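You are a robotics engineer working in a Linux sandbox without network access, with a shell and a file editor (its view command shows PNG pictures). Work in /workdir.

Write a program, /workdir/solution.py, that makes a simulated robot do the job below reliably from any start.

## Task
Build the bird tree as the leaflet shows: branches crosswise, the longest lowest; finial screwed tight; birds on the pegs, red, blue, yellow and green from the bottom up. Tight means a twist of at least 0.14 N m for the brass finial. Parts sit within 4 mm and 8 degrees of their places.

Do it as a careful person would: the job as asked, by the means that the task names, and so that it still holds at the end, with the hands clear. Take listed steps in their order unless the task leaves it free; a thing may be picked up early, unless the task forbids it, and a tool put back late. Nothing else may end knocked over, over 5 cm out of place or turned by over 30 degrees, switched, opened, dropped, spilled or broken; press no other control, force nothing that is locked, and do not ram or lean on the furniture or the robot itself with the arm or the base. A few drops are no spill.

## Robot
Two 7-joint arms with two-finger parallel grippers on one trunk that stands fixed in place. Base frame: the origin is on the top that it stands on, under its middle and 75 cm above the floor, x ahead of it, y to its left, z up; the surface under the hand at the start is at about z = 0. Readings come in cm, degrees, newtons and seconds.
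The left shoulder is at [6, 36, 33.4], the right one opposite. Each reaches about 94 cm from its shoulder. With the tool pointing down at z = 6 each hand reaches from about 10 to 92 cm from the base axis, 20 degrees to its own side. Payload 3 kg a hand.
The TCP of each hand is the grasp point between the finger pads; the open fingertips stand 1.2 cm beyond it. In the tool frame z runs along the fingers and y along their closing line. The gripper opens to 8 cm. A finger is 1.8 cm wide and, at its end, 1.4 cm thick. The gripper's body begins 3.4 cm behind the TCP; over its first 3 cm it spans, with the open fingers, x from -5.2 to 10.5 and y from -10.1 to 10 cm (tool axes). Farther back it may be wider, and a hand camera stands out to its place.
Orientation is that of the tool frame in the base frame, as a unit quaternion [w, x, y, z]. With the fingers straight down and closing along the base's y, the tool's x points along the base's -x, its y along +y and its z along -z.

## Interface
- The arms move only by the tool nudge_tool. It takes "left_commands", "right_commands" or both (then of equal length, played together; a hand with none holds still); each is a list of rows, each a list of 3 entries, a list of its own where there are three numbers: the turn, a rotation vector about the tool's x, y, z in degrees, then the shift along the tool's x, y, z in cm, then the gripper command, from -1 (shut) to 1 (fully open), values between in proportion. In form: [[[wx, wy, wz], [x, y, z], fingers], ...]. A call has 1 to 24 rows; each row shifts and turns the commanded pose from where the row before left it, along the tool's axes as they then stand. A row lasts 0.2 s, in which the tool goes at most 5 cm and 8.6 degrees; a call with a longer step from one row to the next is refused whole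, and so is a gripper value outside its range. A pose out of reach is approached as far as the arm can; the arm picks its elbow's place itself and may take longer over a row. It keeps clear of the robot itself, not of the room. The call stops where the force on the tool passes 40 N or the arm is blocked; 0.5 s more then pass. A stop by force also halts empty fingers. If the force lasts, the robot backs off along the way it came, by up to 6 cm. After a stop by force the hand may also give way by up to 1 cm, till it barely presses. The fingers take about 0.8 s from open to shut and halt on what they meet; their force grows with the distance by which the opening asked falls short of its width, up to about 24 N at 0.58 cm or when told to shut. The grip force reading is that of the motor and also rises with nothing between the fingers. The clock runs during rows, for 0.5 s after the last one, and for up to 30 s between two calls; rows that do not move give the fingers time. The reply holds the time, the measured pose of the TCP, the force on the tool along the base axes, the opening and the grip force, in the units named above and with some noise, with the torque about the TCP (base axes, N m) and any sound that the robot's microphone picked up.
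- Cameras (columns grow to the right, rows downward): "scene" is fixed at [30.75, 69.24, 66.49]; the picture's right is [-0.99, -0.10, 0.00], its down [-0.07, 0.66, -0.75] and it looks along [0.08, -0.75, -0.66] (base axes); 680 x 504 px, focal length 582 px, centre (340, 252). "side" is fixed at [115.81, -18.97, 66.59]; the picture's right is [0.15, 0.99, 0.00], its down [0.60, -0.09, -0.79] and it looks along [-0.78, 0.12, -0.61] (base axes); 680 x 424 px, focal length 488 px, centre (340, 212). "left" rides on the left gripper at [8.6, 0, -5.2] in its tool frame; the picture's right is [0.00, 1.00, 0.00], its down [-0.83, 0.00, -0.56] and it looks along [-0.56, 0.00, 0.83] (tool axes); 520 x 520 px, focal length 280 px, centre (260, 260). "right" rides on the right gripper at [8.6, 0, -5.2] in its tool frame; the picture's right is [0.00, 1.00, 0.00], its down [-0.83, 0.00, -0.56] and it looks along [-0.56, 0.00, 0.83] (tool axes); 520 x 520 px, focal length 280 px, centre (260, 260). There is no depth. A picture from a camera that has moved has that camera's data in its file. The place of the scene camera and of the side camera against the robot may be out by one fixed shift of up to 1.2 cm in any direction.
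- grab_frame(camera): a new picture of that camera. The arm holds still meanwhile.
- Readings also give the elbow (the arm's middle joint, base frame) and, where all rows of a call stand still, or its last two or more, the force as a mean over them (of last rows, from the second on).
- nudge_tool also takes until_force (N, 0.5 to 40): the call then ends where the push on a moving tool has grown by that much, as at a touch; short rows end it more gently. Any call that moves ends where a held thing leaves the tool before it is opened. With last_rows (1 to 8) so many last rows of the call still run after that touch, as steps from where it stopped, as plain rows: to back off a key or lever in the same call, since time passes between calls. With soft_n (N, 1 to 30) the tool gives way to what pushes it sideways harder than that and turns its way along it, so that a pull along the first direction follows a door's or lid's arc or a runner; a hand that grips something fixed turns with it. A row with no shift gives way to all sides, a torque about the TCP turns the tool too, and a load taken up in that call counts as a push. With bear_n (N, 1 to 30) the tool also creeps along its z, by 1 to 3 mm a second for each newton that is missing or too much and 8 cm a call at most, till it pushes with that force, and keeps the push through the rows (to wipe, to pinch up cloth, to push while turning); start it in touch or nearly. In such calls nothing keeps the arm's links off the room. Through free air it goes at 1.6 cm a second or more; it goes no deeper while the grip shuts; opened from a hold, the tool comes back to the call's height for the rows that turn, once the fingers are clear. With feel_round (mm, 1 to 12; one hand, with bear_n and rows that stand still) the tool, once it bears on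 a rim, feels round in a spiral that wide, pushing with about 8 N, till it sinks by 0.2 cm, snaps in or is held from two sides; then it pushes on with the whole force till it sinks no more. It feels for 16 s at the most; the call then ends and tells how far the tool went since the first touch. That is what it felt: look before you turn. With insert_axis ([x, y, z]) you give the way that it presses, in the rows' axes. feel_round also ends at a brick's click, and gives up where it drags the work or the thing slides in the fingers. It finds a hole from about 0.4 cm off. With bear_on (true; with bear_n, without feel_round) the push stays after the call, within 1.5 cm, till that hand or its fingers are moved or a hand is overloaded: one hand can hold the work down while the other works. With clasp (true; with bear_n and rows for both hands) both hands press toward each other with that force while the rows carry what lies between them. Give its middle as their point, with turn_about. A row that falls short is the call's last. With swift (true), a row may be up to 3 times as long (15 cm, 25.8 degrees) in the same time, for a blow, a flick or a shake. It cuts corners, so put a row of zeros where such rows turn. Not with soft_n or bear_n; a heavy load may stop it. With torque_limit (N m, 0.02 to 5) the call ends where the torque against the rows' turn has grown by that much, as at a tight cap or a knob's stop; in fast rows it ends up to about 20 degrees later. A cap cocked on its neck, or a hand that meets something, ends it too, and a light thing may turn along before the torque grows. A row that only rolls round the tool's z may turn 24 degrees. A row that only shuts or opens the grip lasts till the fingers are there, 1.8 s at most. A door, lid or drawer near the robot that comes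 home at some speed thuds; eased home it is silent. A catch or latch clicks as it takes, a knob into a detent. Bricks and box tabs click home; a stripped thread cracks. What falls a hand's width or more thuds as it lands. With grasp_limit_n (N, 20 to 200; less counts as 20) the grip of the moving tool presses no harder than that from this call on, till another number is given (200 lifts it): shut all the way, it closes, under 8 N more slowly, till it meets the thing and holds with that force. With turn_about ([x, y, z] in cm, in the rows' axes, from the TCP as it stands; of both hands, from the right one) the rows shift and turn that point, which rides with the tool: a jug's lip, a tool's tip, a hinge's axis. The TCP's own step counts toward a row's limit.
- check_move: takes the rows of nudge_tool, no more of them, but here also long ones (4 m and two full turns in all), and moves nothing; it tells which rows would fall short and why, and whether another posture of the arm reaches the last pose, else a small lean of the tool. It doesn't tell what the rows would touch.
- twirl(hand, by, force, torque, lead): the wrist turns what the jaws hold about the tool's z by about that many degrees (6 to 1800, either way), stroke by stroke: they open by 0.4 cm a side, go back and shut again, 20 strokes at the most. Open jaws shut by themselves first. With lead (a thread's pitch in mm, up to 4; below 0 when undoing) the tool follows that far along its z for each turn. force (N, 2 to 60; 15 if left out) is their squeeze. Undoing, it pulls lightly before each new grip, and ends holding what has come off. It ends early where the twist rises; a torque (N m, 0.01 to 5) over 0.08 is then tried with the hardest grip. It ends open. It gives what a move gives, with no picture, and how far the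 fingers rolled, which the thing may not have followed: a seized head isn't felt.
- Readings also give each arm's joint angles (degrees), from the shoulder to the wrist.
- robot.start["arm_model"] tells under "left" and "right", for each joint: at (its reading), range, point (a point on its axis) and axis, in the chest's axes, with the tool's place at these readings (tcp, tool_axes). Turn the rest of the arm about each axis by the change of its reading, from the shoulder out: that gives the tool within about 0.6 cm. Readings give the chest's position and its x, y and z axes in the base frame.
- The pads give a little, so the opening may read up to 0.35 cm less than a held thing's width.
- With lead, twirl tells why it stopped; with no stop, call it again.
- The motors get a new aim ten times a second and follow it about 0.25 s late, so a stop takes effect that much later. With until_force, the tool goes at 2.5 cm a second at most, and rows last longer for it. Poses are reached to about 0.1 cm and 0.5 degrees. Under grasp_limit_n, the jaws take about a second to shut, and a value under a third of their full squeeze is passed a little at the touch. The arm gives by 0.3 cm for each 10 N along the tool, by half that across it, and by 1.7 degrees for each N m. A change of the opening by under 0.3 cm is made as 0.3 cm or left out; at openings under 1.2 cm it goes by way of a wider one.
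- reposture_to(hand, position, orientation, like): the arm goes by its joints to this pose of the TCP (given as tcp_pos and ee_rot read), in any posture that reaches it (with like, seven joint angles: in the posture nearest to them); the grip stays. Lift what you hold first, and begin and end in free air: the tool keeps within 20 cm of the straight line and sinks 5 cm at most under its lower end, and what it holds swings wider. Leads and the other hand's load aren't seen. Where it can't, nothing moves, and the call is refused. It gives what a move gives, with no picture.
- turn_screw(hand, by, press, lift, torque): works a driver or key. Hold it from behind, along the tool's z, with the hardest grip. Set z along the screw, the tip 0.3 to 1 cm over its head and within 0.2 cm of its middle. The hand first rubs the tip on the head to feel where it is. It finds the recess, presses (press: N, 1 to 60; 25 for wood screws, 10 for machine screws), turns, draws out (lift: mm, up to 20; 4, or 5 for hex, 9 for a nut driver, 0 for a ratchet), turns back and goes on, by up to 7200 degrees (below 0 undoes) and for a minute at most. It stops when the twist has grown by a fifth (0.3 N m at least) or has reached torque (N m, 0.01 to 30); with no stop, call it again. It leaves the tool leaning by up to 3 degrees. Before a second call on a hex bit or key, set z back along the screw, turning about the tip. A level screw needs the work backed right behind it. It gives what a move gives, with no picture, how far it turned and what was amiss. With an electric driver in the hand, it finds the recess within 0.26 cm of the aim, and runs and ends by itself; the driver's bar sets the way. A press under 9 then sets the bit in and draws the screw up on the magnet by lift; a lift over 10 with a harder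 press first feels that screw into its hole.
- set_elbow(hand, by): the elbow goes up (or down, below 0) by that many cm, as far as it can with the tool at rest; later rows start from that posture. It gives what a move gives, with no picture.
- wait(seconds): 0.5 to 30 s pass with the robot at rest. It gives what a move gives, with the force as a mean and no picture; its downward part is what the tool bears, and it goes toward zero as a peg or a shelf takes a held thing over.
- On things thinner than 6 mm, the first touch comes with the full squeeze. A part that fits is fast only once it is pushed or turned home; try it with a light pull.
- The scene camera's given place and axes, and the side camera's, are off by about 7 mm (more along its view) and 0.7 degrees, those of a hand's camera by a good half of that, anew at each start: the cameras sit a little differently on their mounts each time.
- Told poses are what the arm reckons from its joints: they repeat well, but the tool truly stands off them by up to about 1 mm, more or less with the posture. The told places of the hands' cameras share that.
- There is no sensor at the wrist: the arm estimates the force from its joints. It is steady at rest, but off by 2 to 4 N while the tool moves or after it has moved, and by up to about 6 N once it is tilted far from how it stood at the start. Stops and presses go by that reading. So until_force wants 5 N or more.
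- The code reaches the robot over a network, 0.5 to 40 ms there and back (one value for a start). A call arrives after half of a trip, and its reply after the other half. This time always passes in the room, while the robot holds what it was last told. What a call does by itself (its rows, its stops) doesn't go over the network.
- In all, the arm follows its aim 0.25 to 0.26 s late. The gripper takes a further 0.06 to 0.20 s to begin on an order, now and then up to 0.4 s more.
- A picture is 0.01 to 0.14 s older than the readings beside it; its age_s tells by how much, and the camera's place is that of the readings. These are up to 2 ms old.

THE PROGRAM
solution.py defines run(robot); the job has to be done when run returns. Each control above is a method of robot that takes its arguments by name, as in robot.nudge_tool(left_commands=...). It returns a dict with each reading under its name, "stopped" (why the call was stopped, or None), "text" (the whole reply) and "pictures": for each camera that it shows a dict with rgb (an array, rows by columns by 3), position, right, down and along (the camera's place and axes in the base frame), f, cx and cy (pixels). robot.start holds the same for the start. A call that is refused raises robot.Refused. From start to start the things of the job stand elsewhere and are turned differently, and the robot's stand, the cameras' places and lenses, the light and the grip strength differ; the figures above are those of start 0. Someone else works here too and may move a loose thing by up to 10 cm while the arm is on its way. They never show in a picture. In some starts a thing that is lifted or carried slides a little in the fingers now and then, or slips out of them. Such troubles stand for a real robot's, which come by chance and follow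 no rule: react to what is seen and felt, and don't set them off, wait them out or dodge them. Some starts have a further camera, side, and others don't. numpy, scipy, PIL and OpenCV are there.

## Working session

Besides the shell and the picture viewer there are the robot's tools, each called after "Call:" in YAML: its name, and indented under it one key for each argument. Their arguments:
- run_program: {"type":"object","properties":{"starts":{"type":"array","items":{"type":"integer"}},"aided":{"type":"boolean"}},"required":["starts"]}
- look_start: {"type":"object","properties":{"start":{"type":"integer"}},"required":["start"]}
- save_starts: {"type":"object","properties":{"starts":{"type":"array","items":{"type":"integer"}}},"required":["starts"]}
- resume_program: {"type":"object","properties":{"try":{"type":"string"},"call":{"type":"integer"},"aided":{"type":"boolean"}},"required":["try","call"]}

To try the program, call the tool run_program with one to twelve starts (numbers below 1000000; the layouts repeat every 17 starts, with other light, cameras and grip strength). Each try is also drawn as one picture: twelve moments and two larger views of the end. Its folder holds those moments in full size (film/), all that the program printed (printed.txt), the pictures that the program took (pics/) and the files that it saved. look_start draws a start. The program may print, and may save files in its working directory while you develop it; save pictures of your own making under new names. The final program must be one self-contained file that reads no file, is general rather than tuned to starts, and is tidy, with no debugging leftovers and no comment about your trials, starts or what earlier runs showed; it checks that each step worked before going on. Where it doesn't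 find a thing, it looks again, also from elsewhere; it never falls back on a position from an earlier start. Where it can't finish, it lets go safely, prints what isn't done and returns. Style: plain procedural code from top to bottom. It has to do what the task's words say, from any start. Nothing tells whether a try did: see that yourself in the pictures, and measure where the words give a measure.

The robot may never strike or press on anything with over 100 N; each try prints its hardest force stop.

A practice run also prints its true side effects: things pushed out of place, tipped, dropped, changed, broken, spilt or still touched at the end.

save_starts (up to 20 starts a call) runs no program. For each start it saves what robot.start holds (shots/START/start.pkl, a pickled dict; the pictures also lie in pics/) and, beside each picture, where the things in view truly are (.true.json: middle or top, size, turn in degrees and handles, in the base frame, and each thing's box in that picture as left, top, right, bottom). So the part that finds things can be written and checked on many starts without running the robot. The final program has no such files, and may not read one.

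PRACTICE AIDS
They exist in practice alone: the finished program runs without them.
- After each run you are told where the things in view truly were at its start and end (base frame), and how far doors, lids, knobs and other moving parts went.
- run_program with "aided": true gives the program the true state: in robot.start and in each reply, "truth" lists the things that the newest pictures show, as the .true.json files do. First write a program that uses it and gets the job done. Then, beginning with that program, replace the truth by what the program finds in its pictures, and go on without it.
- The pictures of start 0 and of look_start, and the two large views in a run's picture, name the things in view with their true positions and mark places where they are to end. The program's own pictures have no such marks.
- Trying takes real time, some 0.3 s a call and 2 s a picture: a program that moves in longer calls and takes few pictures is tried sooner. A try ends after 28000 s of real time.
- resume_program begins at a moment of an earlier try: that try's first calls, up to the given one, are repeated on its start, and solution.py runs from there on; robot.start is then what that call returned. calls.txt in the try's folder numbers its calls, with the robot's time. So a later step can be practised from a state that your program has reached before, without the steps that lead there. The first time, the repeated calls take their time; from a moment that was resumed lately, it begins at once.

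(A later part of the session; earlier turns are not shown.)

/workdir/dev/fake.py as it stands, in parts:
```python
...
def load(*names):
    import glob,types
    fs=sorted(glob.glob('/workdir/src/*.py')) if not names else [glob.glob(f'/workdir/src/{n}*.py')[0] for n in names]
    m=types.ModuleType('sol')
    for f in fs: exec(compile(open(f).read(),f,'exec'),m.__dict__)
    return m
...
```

```bash
cd /workdir/dev; cat fake.py t.py tq.py tp.py x1.py; ls; ls ../runs | tail -30
```

```text
import pickle,sys,importlib.util,subprocess,numpy as np
class Refused(Exception): pass
class Fake:
    Refused=Refused
    def __init__(s,i): s.start=pickle.load(open(f'/workdir/shots/{i}/start.pkl','rb'))
def load(*names):
    import glob,types
    fs=sorted(glob.glob('/workdir/src/*.py')) if not names else [glob.glob(f'/workdir/src/{n}*.py')[0] for n in names]
    m=types.ModuleType('sol')
    for f in fs: exec(compile(open(f).read(),f,'exec'),m.__dict__)
    return m
import glob,types
def data(i,m):
    "loads survey data of start i into module m's job; returns dict of view lists"
    f=sorted(glob.glob(f'/workdir/runs/*_start{i}/data.pkl'))[-1]
    D=pickle.load(open(f,'rb'));r=Fake(i%17);m.wake_up(r);m.job.site=D.pop('site')
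    for k in D: D[k]=[types.SimpleNamespace(**{**v,'rgb':v['rgb'].astype(np.float32),'kinds':{}}) for v in D[k]]
    for vs in D.values():
        for v in vs:
            if v.camera in m.HANDS:
                t=v.told@np.linalg.inv(m.CAMERA_MOUNT);t[:3,3]=v.tool[:3,3];v.tool=t;v.told=t@m.CAMERA_MOUNT;v.opening=8.0
    return D
import cv2
from PIL import Image
def logviews(m,run):
    out=[]
    for tag,cam,r in pickle.load(open(f'/workdir/runs/{run}/log.pkl','rb')):
        p=r['pictures'][cam];R=np.stack([p['right'],p['down'],p['along']],1)@m.CAMERA_MOUNT[:3,:3].T
        m.job.now[cam+'_tcp_pos']=p['position']-R@m.CAMERA_MOUNT[:3,3]-{'left':np.array([.08,-.055,0]),'right':np.array([-.07,-.06,.03])}.get(cam,0)
        v=m.as_view(cam,r['pictures'][cam]);v.tag=tag;out.append(v)
    return out
def overlay(m,shape,seen,v,size=300,half=None,covers=(),centre=None):
    c=m.apply(seen,(shape.corners.mean(0) if centre is None else np.array(centre))[None])[0]
    if half is None: half=np.linalg.norm(shape.corners-shape.corners.mean(0),axis=1).max()*1.25
    x=m.project(v,c[None],np.eye(4))[0];w=half/max(c[2],1)*v.focal;k=size/2/w
    A=np.array([[k,0,size/2-k*x[0]],[0,k,size/2-k*x[1]]])
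    im=cv2.warpAffine(v.rgb,A,(size,size),flags=cv2.INTER_CUBIC);im=(255*(np.clip(im,0,255)/255)**.75).astype(np.uint8)
    p,n,wt,o=m.visible_edges(shape,v,seen,covers)
    for q,oo in zip(m.project(v,p,np.linalg.inv(seen))@A[:,:2].T+A[:,2],o):
        cv2.circle(im,tuple(int(a) for a in np.rint(q*8)),5,(0,255,255) if oo else (255,0,255),-1,cv2.LINE_AA,3)
    return im
def show(ims,cols,f='/workdir/dev/o.png'):
    ims=list(ims)
    while len(ims)%cols: ims.append(ims[0]*0)
    Image.fromarray(np.vstack([np.hstack(ims[i:i+cols]) for i in range(0,len(ims),cols)])).save(f)
import json
def truth(i):
    T={}
    for f in glob.glob(f'/workdir/shots/{i%17}/pics/*.true.json'):
        for t in json.load(open(f))['things']: T[(t['name'],tuple(t['centre']))]=t
    return list(T.values())
STARTS=[1,13,0,4,7,10,11,12]
def surveyed(i,m):
    "sets m.job up as after get_bearings; returns the views"
    fs=sorted(glob.glob(f'/workdir/runs/*_start{i}/data2.pkl'))
    if fs:
        D=pickle.load(open(fs[-1],'rb'));m.wake_up(Fake(i%17))
        for k in ('site','lens','cast','leaflet'): setattr(m.job,k,D[k])
        return [types.SimpleNamespace(**{**v,'rgb':v['rgb'].astype(np.float32),'kinds':{}}) for v in D['views']]
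    D=data(i,m)
    for h in m.HANDS: m.calibrate(h,D['base_'+h]);m.calibrate(h,[v for v in D['base_'+h]+D['table']+D['over'] if v.camera==h]);m.balance_colours(h,D['base_'+h])
    m.locate_leaflet(D['table']+D['over'][1:3])
    return D['table']+D['base_left']+D['base_right']
import sys,time;sys.path.insert(0,'/workdir/dev')
from fake import *
np.set_printoptions(precision=1,suppress=True,linewidth=170)
m=load();O=[]
for i in ([int(a) for a in sys.argv[1:]] or range(17)):
    V=surveyed(i,m);J=m.job
    t1=time.time();J.parts=m.kit();m.find_parts(J.parts,V)
    pickle.dump((J.site,J.leaflet,[p.pose for p in J.parts]),open(f'/workdir/dev/survey{i}.pkl','wb'))
    T=truth(i);s=f"{i} stem{(np.linalg.inv(J.site)@J.parts[0].pose)[1,2]:.0f} t{time.time()-t1:.0f} minq {min(p.quality for p in J.parts if p.pose is not None):.2f}"
    for p in J.parts:
        if p.pose is None: s+=f' [{p.name} MISSING]';continue
        c=m.apply(p.pose,np.array([[-.39,0,1.86]]))[0] if p.kind in m.BIRD_COLOURS else m.centre_of(p.shape,p.pose)
        t=min(T,key=lambda t:np.linalg.norm(c[:2]-t['centre'][:2]));e=np.linalg.norm(c[:2]-t['centre'][:2])
        l=m.lean_of(p.pose);dy=(m.heading_of(p.pose[:,0])-t['yaw']+90+180)%360-180 if p.kind in m.BIRD_COLOURS and l<5 else 0
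        if p.name=='finial': s+=f' fin l{l:.0f};';continue
        if p.name in('15 cm branch','stem'): continue
        if e>.25 or abs(l-t['tilt'])>4 or abs(dy)>6 or p.quality<.62: s+=f" {p.kind[:3]} q{p.quality:.2f} e{e:.1f} l{l:.0f}/{t['tilt']} y{dy:.0f};"
    print(s,flush=True)
import sys,time,os,pickle;sys.path.insert(0,'/workdir/dev')
from fake import *
np.set_printoptions(precision=2,suppress=True,linewidth=170)
m=load();inv=np.linalg.inv
def setup(i,upto):
    m.wake_up(Fake(i%17));J=m.job;J.site,J.leaflet,poses=pickle.load(open(f'/workdir/dev/survey{i}.pkl','rb'));J.parts=m.kit();J.ground+=m.furniture(J.site)
    J.base=m.SimpleNamespace(pose=J.site);J.worked_out={}
    for h in m.HANDS: J.now[h+'_joint angles']=J.rest[h]
    for p,P in zip(J.parts,poses): p.pose=P
    for p in J.parts[:upto]: p.pose=m.seats(p)[0][0];p.built=True
    return J.parts[upto]
if __name__=='__main__':
  for i,k in [(1,0),(1,9),(1,14),(13,12),(13,15),(13,17)]:
    p=setup(i,k);g=m.grasps_of(p);print(i,p.name,len(g),(inv(m.job.site)@p.pose)[:3,3],p.pose[:3,3])
    for h in m.HANDS:
        T=p.pose@g.taken;d=T[:,2,2]<-.45
        r0=m.room_for(h,p,T[d],g.width[d],[(0,0,0)]);r=m.room_for(h,p,T[d],g.width[d],m.way_out(7))
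        c=m.ground_costs(h,p,T,g.width);mc=m.mount_costs(h,p,g.held,g.width)[0].min(1)
        print('  ',h,d.sum(),(r0>0).sum(),(r>0).sum(),np.isfinite(c).sum(),'mount',np.isfinite(mc).sum(),'both',np.isfinite(mc+c).sum())
    print('  spots',[m.apply(inv(m.job.site),s[None])[0,:2] for s in m.free_spots(p)])
  D=data(13,m)
  for h in m.HANDS: m.calibrate(h,D['base_'+h]);m.calibrate(h,[v for v in D['base_'+h]+D['table']+D['over'] if v.camera==h])
  P=pickle.load(open(f'/workdir/dev/survey13.pkl','rb'))[2][0];sh=m.stem_shape()
  show([overlay(m,sh,inv(m.eye_of(v))@P,v,300,half=4,centre=(0,0,z)) for v in m.best_views(m.centre_of(sh,P),D['table']+D['base_right']) for z in (1,19)],6)
"plans every step offline on the surveyed layouts"
from tq import *
np.set_printoptions(precision=0)
def desc(T):
    T=inv(m.job.site)@T
    return f"(h{m.heading_of(np.cross(T[:3,1],[0,0,-1])):.0f} t{np.degrees(np.arctan2(-T[2,0],-T[2,2])):.0f} r{np.degrees(np.arcsin(T[2,1])):.0f} z{T[2,3]:.1f})"
quiet='-q' in sys.argv
for i in ([int(a) for a in sys.argv[1:] if a!='-q'] or range(17)):
    setup(i,0);J=m.job;t00=time.time();nd=0
    for p in J.parts:
        J.worked_out={};s=f"{i} {p.name[:12]:12} l{m.lean_of(p.pose):.0f} {(inv(J.site)@p.pose)[:2,3]}";t=time.time();bad=False
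        for k in range(4):
            h,g=m.choose_grasp(p,m.HANDS)
            if h is None or k==3: s+=' NO PLAN';p.pose=m.seats(p)[0][0];bad=True;break
            c,how,spot=J.debug_plan;s+=f" | {h[0]} c{c:.1f} w{g.width:.1f} g{g.cost:.1f} {desc(p.pose@g.taken)}";bad|=g.cost>=5 or (how is not None and m.lean_of(p.pose)>5) or (how is None and c>7)
            if spot is None:
                c,d=m.mount_costs(h,p,g.held[None],np.array([g.width]));k=c[0].argmin();p.pose=m.seats(p)[0][k]
                s+=f" -> {desc(p.pose@g.held)} drop {d[0,k]:.1f} mc{c[0,k]:.1f}"
                if p.kind=='stem': p.pose=m.seats(p)[0][0]
                break
            nd+=1;T=how(h,p,g.held[None],np.array([g.width]),spot)[1][0];P=T@inv(g.held)
            s+=f" -> DOWN {desc(T)} lean{m.lean_of(P):.0f}";p.pose=m.shift(*spot)@m.turn('z',m.heading_of(P[:,0])) if how is m.standing_costs else m.moved(P,(0,0,-.15))
        p.built=True
        if bad or not quiet: print(s,f'[{time.time()-t:.0f}s]',flush=True)
    print(i,'set-downs',nd,'time',round(time.time()-t00),flush=True)
import pickle,time
def slim(v): return {k:(x.astype(np.float16) if k=='rgb' else x) for k,x in vars(v).items() if k!='kinds'}
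def run(robot):
    wake_up(robot)
    t0=time.time()
    V=get_bearings()
    pickle.dump(dict(site=job.site,lens=job.lens,cast=job.cast,leaflet=job.leaflet,views=[slim(v) for v in V]),open('data2.pkl','wb'))
    print('real',time.time()-t0,'sim',job.now['time'],len(V))
cal0.py
cal_left.npy
cal_right.npy
e1.py
e2.py
e3.py
e4.py
e5.py
e6.py
fake.py
leaf.png
m1.py
m2.py
m3.py
m4.py
mont.py
o.png
o2.png
o3.png
orth2.py
ortho.py
sc0.png
sc12.png
sc16.png
sc4.png
sc8.png
sd.png
shapefit.py
survey0.pkl
survey1.pkl
survey10.pkl
survey11.pkl
survey12.pkl
survey13.pkl
survey14.pkl
survey15.pkl
survey16.pkl
survey2.pkl
survey3.pkl
survey4.pkl
survey5.pkl
survey6.pkl
survey7.pkl
survey8.pkl
survey9.pkl
t.py
t2.py
t3.py
t4.py
tp.py
tq.py
tr.py
x1.py
xlib.py
002_start1
003_start1
004_start1
005_start1
006_start1
007_start1
008_start1
009_start1
010_start1
010_start13
011_start0
011_start10
011_start11
011_start12
011_start4
011_start7
012_start14
012_start15
012_start16
012_start2
012_start3
012_start5
012_start6
012_start8
012_start9
```

View /workdir/start0/pics/000_scene.png

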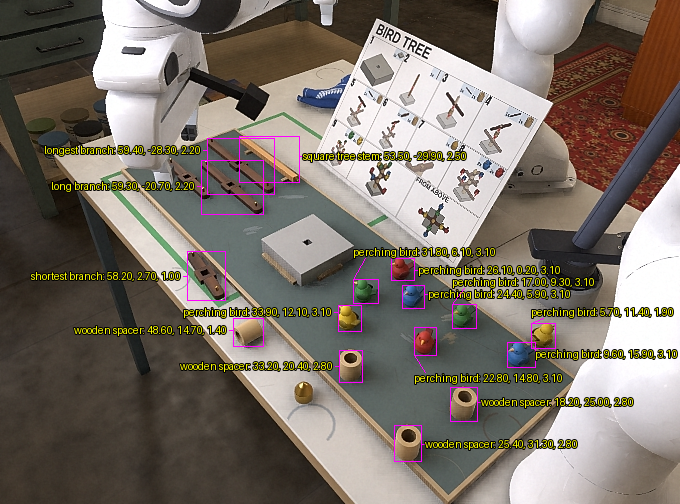

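```bash
cd /workdir/dev; cat xlib.py e6.py; cat ../runs/009_start1/printed.txt | head -60; cat mont.py
```

```text
import numpy as np, time, pickle, os
from scipy.spatial.transform import Rotation as Rot
DOWN=np.array([[-1.,0,0],[0,1,0],[0,0,-1]])
class S: pass
def Rz(a): return Rot.from_euler('z',a,degrees=True).as_matrix()
def Ry(a): return Rot.from_euler('y',a,degrees=True).as_matrix()
def Rx(a): return Rot.from_euler('x',a,degrees=True).as_matrix()
def ori(yaw,tilt=0):
    "tilt>0: fingers point forward (away from the camera side), camera on top"
    return Rz(yaw)@Ry(-tilt)@DOWN
def init(robot):
    S.r=robot; S.last=robot.start; S.g={'left':1.,'right':1.}; S.log=[]
def pose(h):
    q=S.last[h+'_ee_rot']
    return np.array(S.last[h+'_tcp_pos'],float),Rot.from_quat([q[1],q[2],q[3],q[0]]).as_matrix()
def rows_to(p0,R0,p1,R1,g,step=4.5,ang=8):
    rv=Rot.from_matrix(R0.T@R1).as_rotvec()
    n=int(max(1,np.ceil(np.linalg.norm(p1-p0)/step),np.ceil(np.degrees(np.linalg.norm(rv))/ang)))
    rows=[];R=R0
    for i in range(n):
        rows.append([np.degrees(rv/n).tolist(),(R.T@(p1-p0)/n).tolist(),g])
        R=R@Rot.from_rotvec(rv/n).as_matrix()
    return rows
def go(h,p,R=None,g=None,step=4.5,ang=8,**kw):
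    p0,R0=pose(h)
    if R is None: R=R0
    if g is not None: S.g[h]=g
    rows=rows_to(p0,R0,np.array(p,float),R,S.g[h],step,ang)
    for i in range(0,len(rows),24):
        t=time.time()
        S.last=S.r.nudge_tool(**{h+'_commands':rows[i:i+24]},**kw)
        if S.last['stopped']: print('STOP',S.last['stopped'][:75]); break
    p2,R2=pose(h)
    print(h[0],'go',np.round(p,2),'err',np.round(p2-p,2),round(np.degrees(Rot.from_matrix(R2.T@R).magnitude()),2),'F',S.last[h+'_ft_force'],'w',S.last[h+'_width'],'t',S.last['time'])
    return S.last
def grip(h,g,**kw):
    S.g[h]=g
    S.last=S.r.nudge_tool(**{h+'_commands':[[[0,0,0],[0,0,0],g]]},**kw)
    print(h,'grip',g,'w',S.last[h+'_width'],S.last[h+'_gripper_force'],S.last['stopped'],S.last[h+'_ft_force'])
def snap(cam,tag=''):
    t=time.time()
    r=S.r.grab_frame(camera=cam)
    S.last={**S.last,**r}
    S.log.append((tag,cam,{k:v for k,v in r.items()}))
    print('snap',len(S.log)-1,end='; ')
    return r['pictures'][cam]
def dump(): pickle.dump(S.log,open('log.pkl','wb'))
CAM=np.array([8.6,0,-5.2]); ALONG=np.array([-.5614,0,.8276])
def view(h,target,dist,yaw,tilt,up=0):
    R=ori(yaw,tilt)
    a=Ry(up)@ALONG
    p=np.array(target)-R@(CAM+a*dist)
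    go(h,p,R)
def rep(h,p,R,like=None):
    q=Rot.from_matrix(R).as_quat()
    kw={} if like is None else {'like':like}
    S.last=S.r.reposture_to(hand=h,position=list(p),orientation=[q[3],q[0],q[1],q[2]],**kw)
    print('rep',S.last[h+'_tcp_pos'],S.last[h+'_joint angles'],S.last['stopped'],S.last['time'])
def still(h,n=1): return [[[0,0,0],[0,0,0],S.g[h]]]*n
def extra(): return [l for l in S.last['text'].split('\n') if not l.startswith(('left_','right_','chest','time','left joints','right joints'))]
def feel(h,mm,N,axis=(0,0,-1)):
    p,R=pose(h)
    S.last=S.r.nudge_tool(**{h+'_commands':still(h,2)},bear_n=N,feel_round=mm,insert_axis=(R.T@np.array(axis,float)).tolist())
    print('feel',S.last[h+'_tcp_pos'],S.last[h+'_ft_force'],S.last['time'],S.last['stopped'],extra())
def run(robot):
    init(robot)
    C=np.array([52.5,-17,0])
    h='right'; S.g[h]=-1
    p,R=pose(h)
    go(h,[p[0],p[1],17.5]); grip(h,0); print(extra()); go(h,[52.5,-30,24]); go(h,[50,-45,25])
    h='left'
    R=ori(-90,0)
    grip(h,.1)
    go(h,[64.78,-14.07,27],R); go(h,[64.78,-14.07,2.6],R,step=2); grip(h,-1); snap(h)
    go(h,[64.78,-14.07,27],R); go(h,C+[.1,0,24.5],R); snap(h)
    go(h,C+[.1,0,22],R,until_force=5,step=.2); snap(h); print(extra())
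    feel(h,3,5); snap(h)
    for k in range(4):
        S.last=robot.twirl(hand=h,by=720,force=20,torque=.2,lead=1.0); print(S.last['time'],S.last[h+'_tcp_pos'],S.last[h+'_width'],S.last[h+'_wrist_torque'],S.last[h+'_ft_force'],S.last[h+'_joint angles'],extra()); snap(h)
        if S.last['stopped']: break
    print({k:v for k,v in S.last.items() if k not in('text','pictures') and not k.startswith(('left_','right_'))})
    grip(h,.1)
    go(h,C+[0,0,30]); go(h,[52.5,-5,30],R); snap(h)
    # bird
    R=ori(157+90-360+180,20)
    R=ori(157+90-360,0)
    go(h,[49.2,9.9,20],R); go(h,[49.2,9.9,2.7],R); grip(h,-1)
    go(h,[49.2,9.9,16],R); R=ori(-90,0); go(h,[52.6,-6.5,13],R); snap(h)
    go(h,[52.6,-6.5,11],R); snap(h)
    go(h,[52.6,-6.5,9],R,until_force=5,step=.2); snap(h); print(extra())
    feel(h,3,12); snap(h)
    p=pose(h)[0]
    for d in [(0,0),(.1,0),(-.1,0),(0,.1),(0,-.1),(.15,0),(-.15,0),(0,.2),(0,-.2)]:
        go(h,[p[0],p[1],11],R,step=.3); go(h,[p[0]+d[0],p[1]+d[1],10.9],R,step=.1)
        print(d,end=' ');go(h,[p[0]+d[0],p[1]+d[1],9.2],R,step=.2,until_force=6); print(extra()[:1])
    dump()
STOP stopped in row 2 (right hand): the force on the tool passed its limit at 45
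r go [ 52.82 -19.51  17.5 ] err [0.5  0.19 2.9 ] 1.68 F [1.0, 0.4, 2.4] w 1.8 t 128.7
right grip 0 w 4.0 0.1 None [0.8, -0.5, 0.4]
['stops so far: 2, the hardest at 45 N']
r go [ 52.5 -30.   24. ] err [0.01 0.   0.02] 0.15 F [1.4, -0.7, 0.8] w 4.0 t 131.1
r go [ 50 -45  25] err [0.03 0.02 0.04] 0.0 F [-0.6, 0.2, 1.2] w 4.0 t 132.6
left grip 0.1 w 4.36 0.0 None [0.7, -0.8, 0.0]
l go [ 64.78 -14.07  27.  ] err [ 0.01 -0.01 -0.03] 0.2 F [2.1, -1.0, -0.4] w 4.36 t 136.0
l go [ 64.78 -14.07   2.6 ] err [0.11 0.01 0.22] 0.3 F [0.6, -0.7, 1.4] w 4.36 t 139.1
left grip -1 w 2.41 26.1 None [1.2, -0.7, 1.5]
snap 0; l go [ 64.78 -14.07  27.  ] err [-0.04 -0.12 -0.05] 0.47 F [0.9, -0.5, -2.5] w 2.41 t 142.0
l go [ 52.6 -17.   24.5] err [ 0.07 -0.06 -0.03] 0.36 F [0.8, -0.6, -1.9] w 2.41 t 143.1
snap 1; STOP stopped in row 9 (left hand): the force on the tool changed by as much as w
l go [ 52.6 -17.   22. ] err [ 0.03 -0.09  1.13] 0.11 F [-0.5, -0.6, 0.3] w 2.41 t 145.4
snap 2; ['taken']
feel [52.4, -17.12, 23.15] [2.0, -0.6, 2.0] 162.5 None ['the left tool went since the first touch: [-0.25, -0.03, 0.03]', 'stops so far: 2, the hardest at 45 N']
snap 3; 212.6 [52.51, -16.92, 22.88] 3.82 [-0.09, 0.23, 0.0] [1.9, 0.2, -0.6] [33.4, 35.2, 19.2, 85.0, -11.0, 62.7, -35.5] ['stops so far: 2, the hardest at 45 N', 'fingers rolled: 720.0', 'strokes: 6']
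snap 4; 262.8 [52.58, -16.94, 22.67] 3.82 [0.14, 0.38, 0.04] [2.1, -0.7, -1.4] [32.6, 35.8, 20.1, 84.6, -11.1, 62.9, -36.0] ['stops so far: 2, the hardest at 45 N', 'fingers rolled: 720.0', 'strokes: 6']
snap 5; 314.9 [52.82, -16.92, 22.45] 3.85 [0.04, 0.33, -0.07] [1.8, -0.4, -2.5] [32.3, 36.5, 20.4, 83.8, -10.9, 63.5, -36.5] ['stops so far: 2, the hardest at 45 N', 'fingers rolled: 720.0', 'strokes: 6']
snap 6; 351.4 [52.74, -16.9, 22.43] 3.89 [0.2, 0.13, 0.11] [0.9, -0.7, -0.6] [31.0, 36.6, 22.1, 84.0, -12.1, 63.4, -45.0] ['stops so far: 2, the hardest at 45 N', 'fingers rolled: 175.0', 'strokes: 5', 'stopped: the twist at the wrist rose to the torque asked for']
snap 7; {'stopped': None, 'time': 351.4, 'chest position': [0.0, -0.01, 33.4], 'chest axes': [[1.0, 0.0, 0.0], [0.0, 1.0, 0.0], [0.0, 0.0, 1.0]], 'stops so far': '2, the hardest at 45 N', 'fingers rolled': 175.0, 'strokes': 5, 'taken': ''}
left grip 0.1 w 4.39 0.2 None [1.0, -0.6, -0.7]
l go [ 52.5 -17.   30. ] err [-0.01  0.01  0.06] 0.0 F [1.1, -0.5, -1.0] w 4.39 t 353.2
l go [52.5 -5.  30. ] err [0.07 0.02 0.03] 0.0 F [3.1, -1.2, -1.1] w 4.39 t 354.4
snap 8; l go [49.2  9.9 20. ] err [-0.04  0.03 -0.01] 0.36 F [1.9, 0.0, -0.1] w 4.39 t 356.0
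l go [49.2  9.9  2.7] err [-0.02 -0.04  0.  ] 0.41 F [1.9, -0.3, -0.1] w 4.39 t 357.4
left grip -1 w 2.56 26.3 None [1.7, -0.9, -0.5]
l go [49.2  9.9 16. ] err [-0.02 -0.08 -0.02] 0.23 F [2.6, -0.8, -0.8] w 2.56 t 359.6
l go [52.6 -6.5 13. ] err [ 0.08 -0.03 -0.06] 0.3 F [0.5, 0.3, -0.7] w 2.56 t 360.9
snap 9; l go [52.6 -6.5 11. ] err [0.01 0.04 0.02] 0.41 F [1.1, 0.0, -1.8] w 2.56 t 361.7
snap 10; l go [52.6 -6.5  9. ] err [-0.07  0.05  0.06] 0.3 F [1.4, -0.3, 0.7] w 2.56 t 364.4
snap 11; ['taken']
feel [52.59, -6.23, 2.82] [0.5, -1.8, 5.3] 372.9 stopped in row 2 (left hand): it sank and bears again, or is held from two sides; the commanded pose is now the measured one ['the left tool went since the first touch: [-0.04, 0.26, -5.2]', 'stops so far: 2, the hardest at 45 N', 'stopped in row 2 (left hand): it sank and bears again, or is held from two sides; the commanded pose is now the measured one']
snap 12; l go [52.59 -6.23 11.  ] err [-0.03  0.02 -0.39] 0.3 F [1.6, 0.1, -1.6] w 2.34 t 379.6
l go [52.59 -6.23 10.9 ] err [ 0.03 -0.03  0.09] 0.36 F [1.9, 0.0, -1.6] w 2.34 t 380.7
(0, 0) l go [52.59 -6.23  9.2 ] err [-0.03  0.05 -0.07] 0.24 F [1.6, -0.3, 0.6] w 2.34 t 383.1
['stops so far: 2, the hardest at 45 N']
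l go [52.59 -6.23 11.  ] err [-0.01 -0.05  0.01] 0.23 F [1.8, 1.0, -2.1] w 2.34 t 385.0
l go [52.69 -6.23 10.9 ] err [-0.04  0.01  0.02] 0.36 F [2.1, 0.6, -1.7] w 2.34 t 385.9
(0.1, 0) l go [52.69 -6.23  9.2 ] err [-0.02 -0.02  0.  ] 0.3 F [2.0, -0.3, -0.7] w 2.34 t 388.2
['stops so far: 2, the hardest at 45 N']
l go [52.59 -6.23 11.  ] err [0.01 0.01 0.  ] 0.36 F [2.8, -0.2, -0.9] w 2.34 t 390.1
l go [52.49 -6.23 10.9 ] err [-0.02  0.   -0.06] 0.3 F [2.4, -1.2, 0.0] w 2.34 t 391.1
(-0.1, 0) l go [52.49 -6.23  9.2 ] err [-0.02  0.01  0.08] 0.23 F [1.3, 0.7, 0.8] w 2.34 t 393.4
['stops so far: 2, the hardest at 45 N']
l go [52.59 -6.23 11.  ] err [0.02 0.03 0.  ] 0.23 F [0.9, -0.5, -2.0] w 2.34 t 395.1
l go [52.59 -6.13 10.9 ] err [ 0.02 -0.07  0.09] 0.23 F [0.9, -0.5, -1.8] w 2.34 t 396.0
(0, 0.1) l go [52.59 -6.13  9.2 ] err [-0.02  0.05 -0.14] 0.41 F [1.0, -0.4, -0.1] w 2.34 t 398.4
['stops so far: 2, the hardest at 45 N']
l go [52.59 -6.23 11.  ] err [ 0.04 -0.04  0.1 ] 0.4 F [1.5, -0.2, -2.3] w 2.34 t 400.3
l go [52.59 -6.33 10.9 ] err [-0.06  0.05  0.02] 0.36 F [2.2, -0.1, -1.7] w 2.34 t 401.4
(0, -0.1) l go [52.59 -6.33  9.2 ] err [ 0.04 -0.02 -0.03] 0.36 F [1.2, -0.5, -0.7] w 2.34 t 403.7
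['stops so far: 2, the hardest at 45 N']
l go [52.59 -6.23 11.  ] err [ 0.05 -0.04 -0.05] 0.4 F [1.4, 0.4, -1.3] w 2.34 t 405.6
l go [52.74 -6.23 10.9 ] err [-0.01  0.05  0.09] 0.18 F [0.9, 0.3, -0.6] w 2.34 t 406.9
(0.15, 0) l go [52.74 -6.23  9.2 ] err [-0.07 -0.03 -0.06] 0.18 F [2.2, -0.3, 0.9] w 2.34 t 409.2
['stops so far: 2, the hardest at 45 N']
l go [52.59 -6.23 11.  ] err [ 0.05 -0.06  0.04] 0.18 F [1.3, -0.5, -0.6] w 2.34 t 411.1
l go [52.44 -6.23 10.9 ] err [0.03 0.06 0.01] 0.47 F [1.7, -0.9, -0.5] w 2.34 t 412.2
(-0.15, 0) l go [52.44 -6.23  9.2 ] err [ 0.01 -0.01 -0.02] 0.61 F [1.1, -1.2, 0.3] w 2.34 t 414.6
import sys,glob,numpy as np,cv2
from PIL import Image
# mont.py out cols scale files...
out,cols,sc=sys.argv[1],int(sys.argv[2]),float(sys.argv[3])
ims=[]
for f in sys.argv[4:]:
    im=np.array(Image.open(f).convert('RGB'))
    if sc!=1: im=cv2.resize(im,None,fx=sc,fy=sc,interpolation=cv2.INTER_CUBIC if sc>1 else cv2.INTER_AREA)
    cv2.putText(im,f.split('/')[-1][:-4],(5,18),0,.55,(255,0,255),2)
    ims.append(im)
H=max(i.shape[0] for i in ims);W=max(i.shape[1] for i in ims)
rows=-(-len(ims)//cols)
c=np.zeros((H*rows,W*cols,3),np.uint8)
for k,i in enumerate(ims): c[k//cols*H:k//cols*H+i.shape[0],k%cols*W:k%cols*W+i.shape[1]]=i
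Image.fromarray(c).save(out)
```

View /workdir/dev/leaf.png

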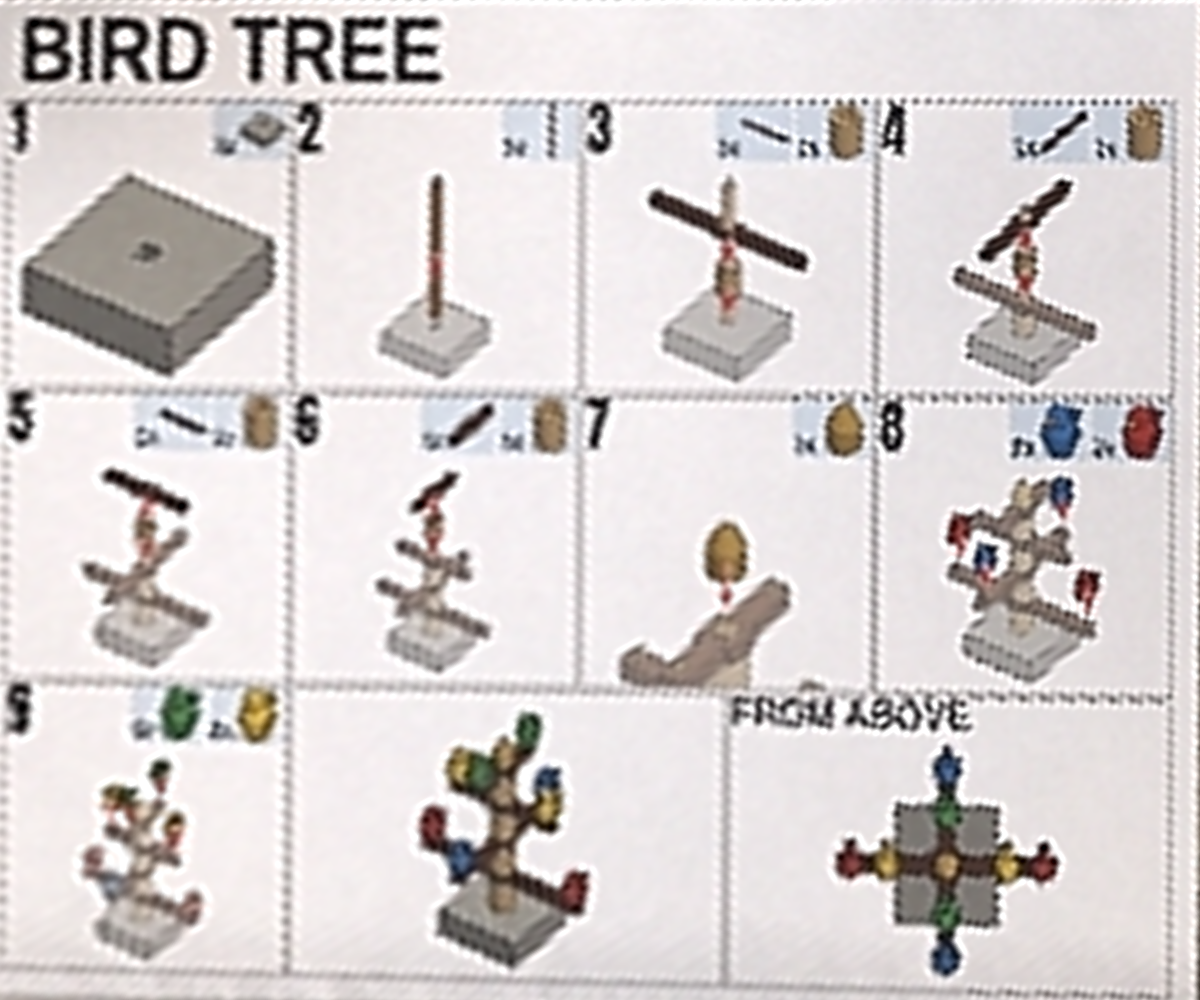

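```bash
cd /workdir; python - <<'E'
import json,glob
f=glob.glob('shots/1/pics/*scene*.true.json')[0]
d=json.load(open(f))
for k,v in d.items():
    if k=='things':
        for t in v[:24]: print({a:b for a,b in t.items() if a!='box'})
    else: print(k,v)
E
ls runs/009_start1 runs/012_start3; head -20 runs/012_start3/calls.txt
```

```text
time_s 0.0
{'name': 'square tree stem', 'centre': [41.7, -44.0, 2.5], 'size': [1.2, 1.2, 20.0], 'yaw': -103.0, 'tilt': 90, 'foot_top_z': [1.9, 3.1]}
{'name': 'wooden spacer', 'centre': [68.6, 2.6, 1.4], 'size': [3.0, 3.0, 3.2], 'yaw': -96.0, 'tilt': 90, 'foot_top_z': [-0.6, 3.3]}
{'name': 'perching bird', 'centre': [43.0, -0.5, 3.1], 'size': [2.7, 3.6, 3.7], 'yaw': -18.0, 'tilt': 0, 'foot_top_z': [1.2, 4.9]}
{'name': 'perching bird', 'centre': [49.2, 9.9, 3.1], 'size': [2.7, 3.6, 3.7], 'yaw': 157.0, 'tilt': 0, 'foot_top_z': [1.2, 4.9]}
{'name': 'perching bird', 'centre': [58.6, 17.4, 3.1], 'size': [2.7, 3.6, 3.7], 'yaw': 49.0, 'tilt': 0, 'foot_top_z': [1.2, 4.9]}
{'name': 'wooden spacer', 'centre': [58.4, 1.5, 2.8], 'size': [3.0, 3.0, 3.2], 'yaw': -32.0, 'tilt': 0, 'foot_top_z': [1.2, 4.4]}
{'name': 'long branch', 'centre': [52.3, -41.5, 2.2], 'size': [20.0, 2.8, 1.9], 'yaw': 90.0, 'tilt': 0, 'foot_top_z': [1.2, 3.1]}
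{'name': 'perching bird', 'centre': [65.8, -1.8, 3.1], 'size': [2.7, 3.6, 3.7], 'yaw': -89.0, 'tilt': 0, 'foot_top_z': [1.2, 4.9]}
{'name': 'longest branch', 'centre': [47.0, -47.0, 2.2], 'size': [23.0, 2.8, 1.9], 'yaw': 90.0, 'tilt': 0, 'foot_top_z': [1.2, 3.1]}
{'name': 'wooden spacer', 'centre': [69.7, 18.1, 1.4], 'size': [3.0, 3.0, 3.2], 'yaw': 90.0, 'tilt': 90, 'foot_top_z': [-0.6, 3.3]}
{'name': 'perching bird', 'centre': [57.8, 7.7, 3.1], 'size': [2.7, 3.6, 3.7], 'yaw': -150.0, 'tilt': 0, 'foot_top_z': [1.2, 4.9]}
{'name': 'perching bird', 'centre': [47.6, 24.8, 3.1], 'size': [2.7, 3.6, 3.7], 'yaw': 45.0, 'tilt': 0, 'foot_top_z': [1.2, 4.9]}
{'name': 'perching bird', 'centre': [35.7, 20.1, 1.9], 'size': [2.7, 3.6, 3.7], 'yaw': -60.0, 'tilt': 0, 'foot_top_z': [0.0, 3.7]}
{'name': 'wooden spacer', 'centre': [52.7, 19.2, 2.8], 'size': [3.0, 3.0, 3.2], 'yaw': 35.0, 'tilt': 0, 'foot_top_z': [1.2, 4.4]}
{'name': 'shortest branch', 'centre': [63.6, -34.7, 2.2], 'size': [12.0, 2.8, 1.9], 'yaw': 90.0, 'tilt': 0, 'foot_top_z': [1.2, 3.1]}
{'name': 'perching bird', 'centre': [69.3, -7.6, 1.9], 'size': [2.7, 3.6, 3.7], 'yaw': -180.0, 'tilt': 0, 'foot_top_z': [0.0, 3.7]}
runs/009_start1:
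calls.txt
film
film.png
log.pkl
pics
printed.txt
solution.py

runs/012_start3:
calls.txt
data2.pkl
film
film.png
pics
printed.txt
solution.py
1 2.7 s reposture_to
2 4.2 s reposture_to
3 4.2 s grab_frame
4 4.3 s grab_frame
5 7.2 s reposture_to
6 7.2 s grab_frame
7 9.0 s reposture_to
8 9.0 s grab_frame
9 10.9 s reposture_to
10 10.9 s grab_frame
11 12.7 s reposture_to
12 12.8 s grab_frame
13 17.5 s reposture_to
14 17.6 s grab_frame
15 19.4 s reposture_to
16 19.4 s grab_frame
17 21.1 s reposture_to
18 21.2 s grab_frame
19 23.3 s reposture_to
20 23.3 s grab_frame
```

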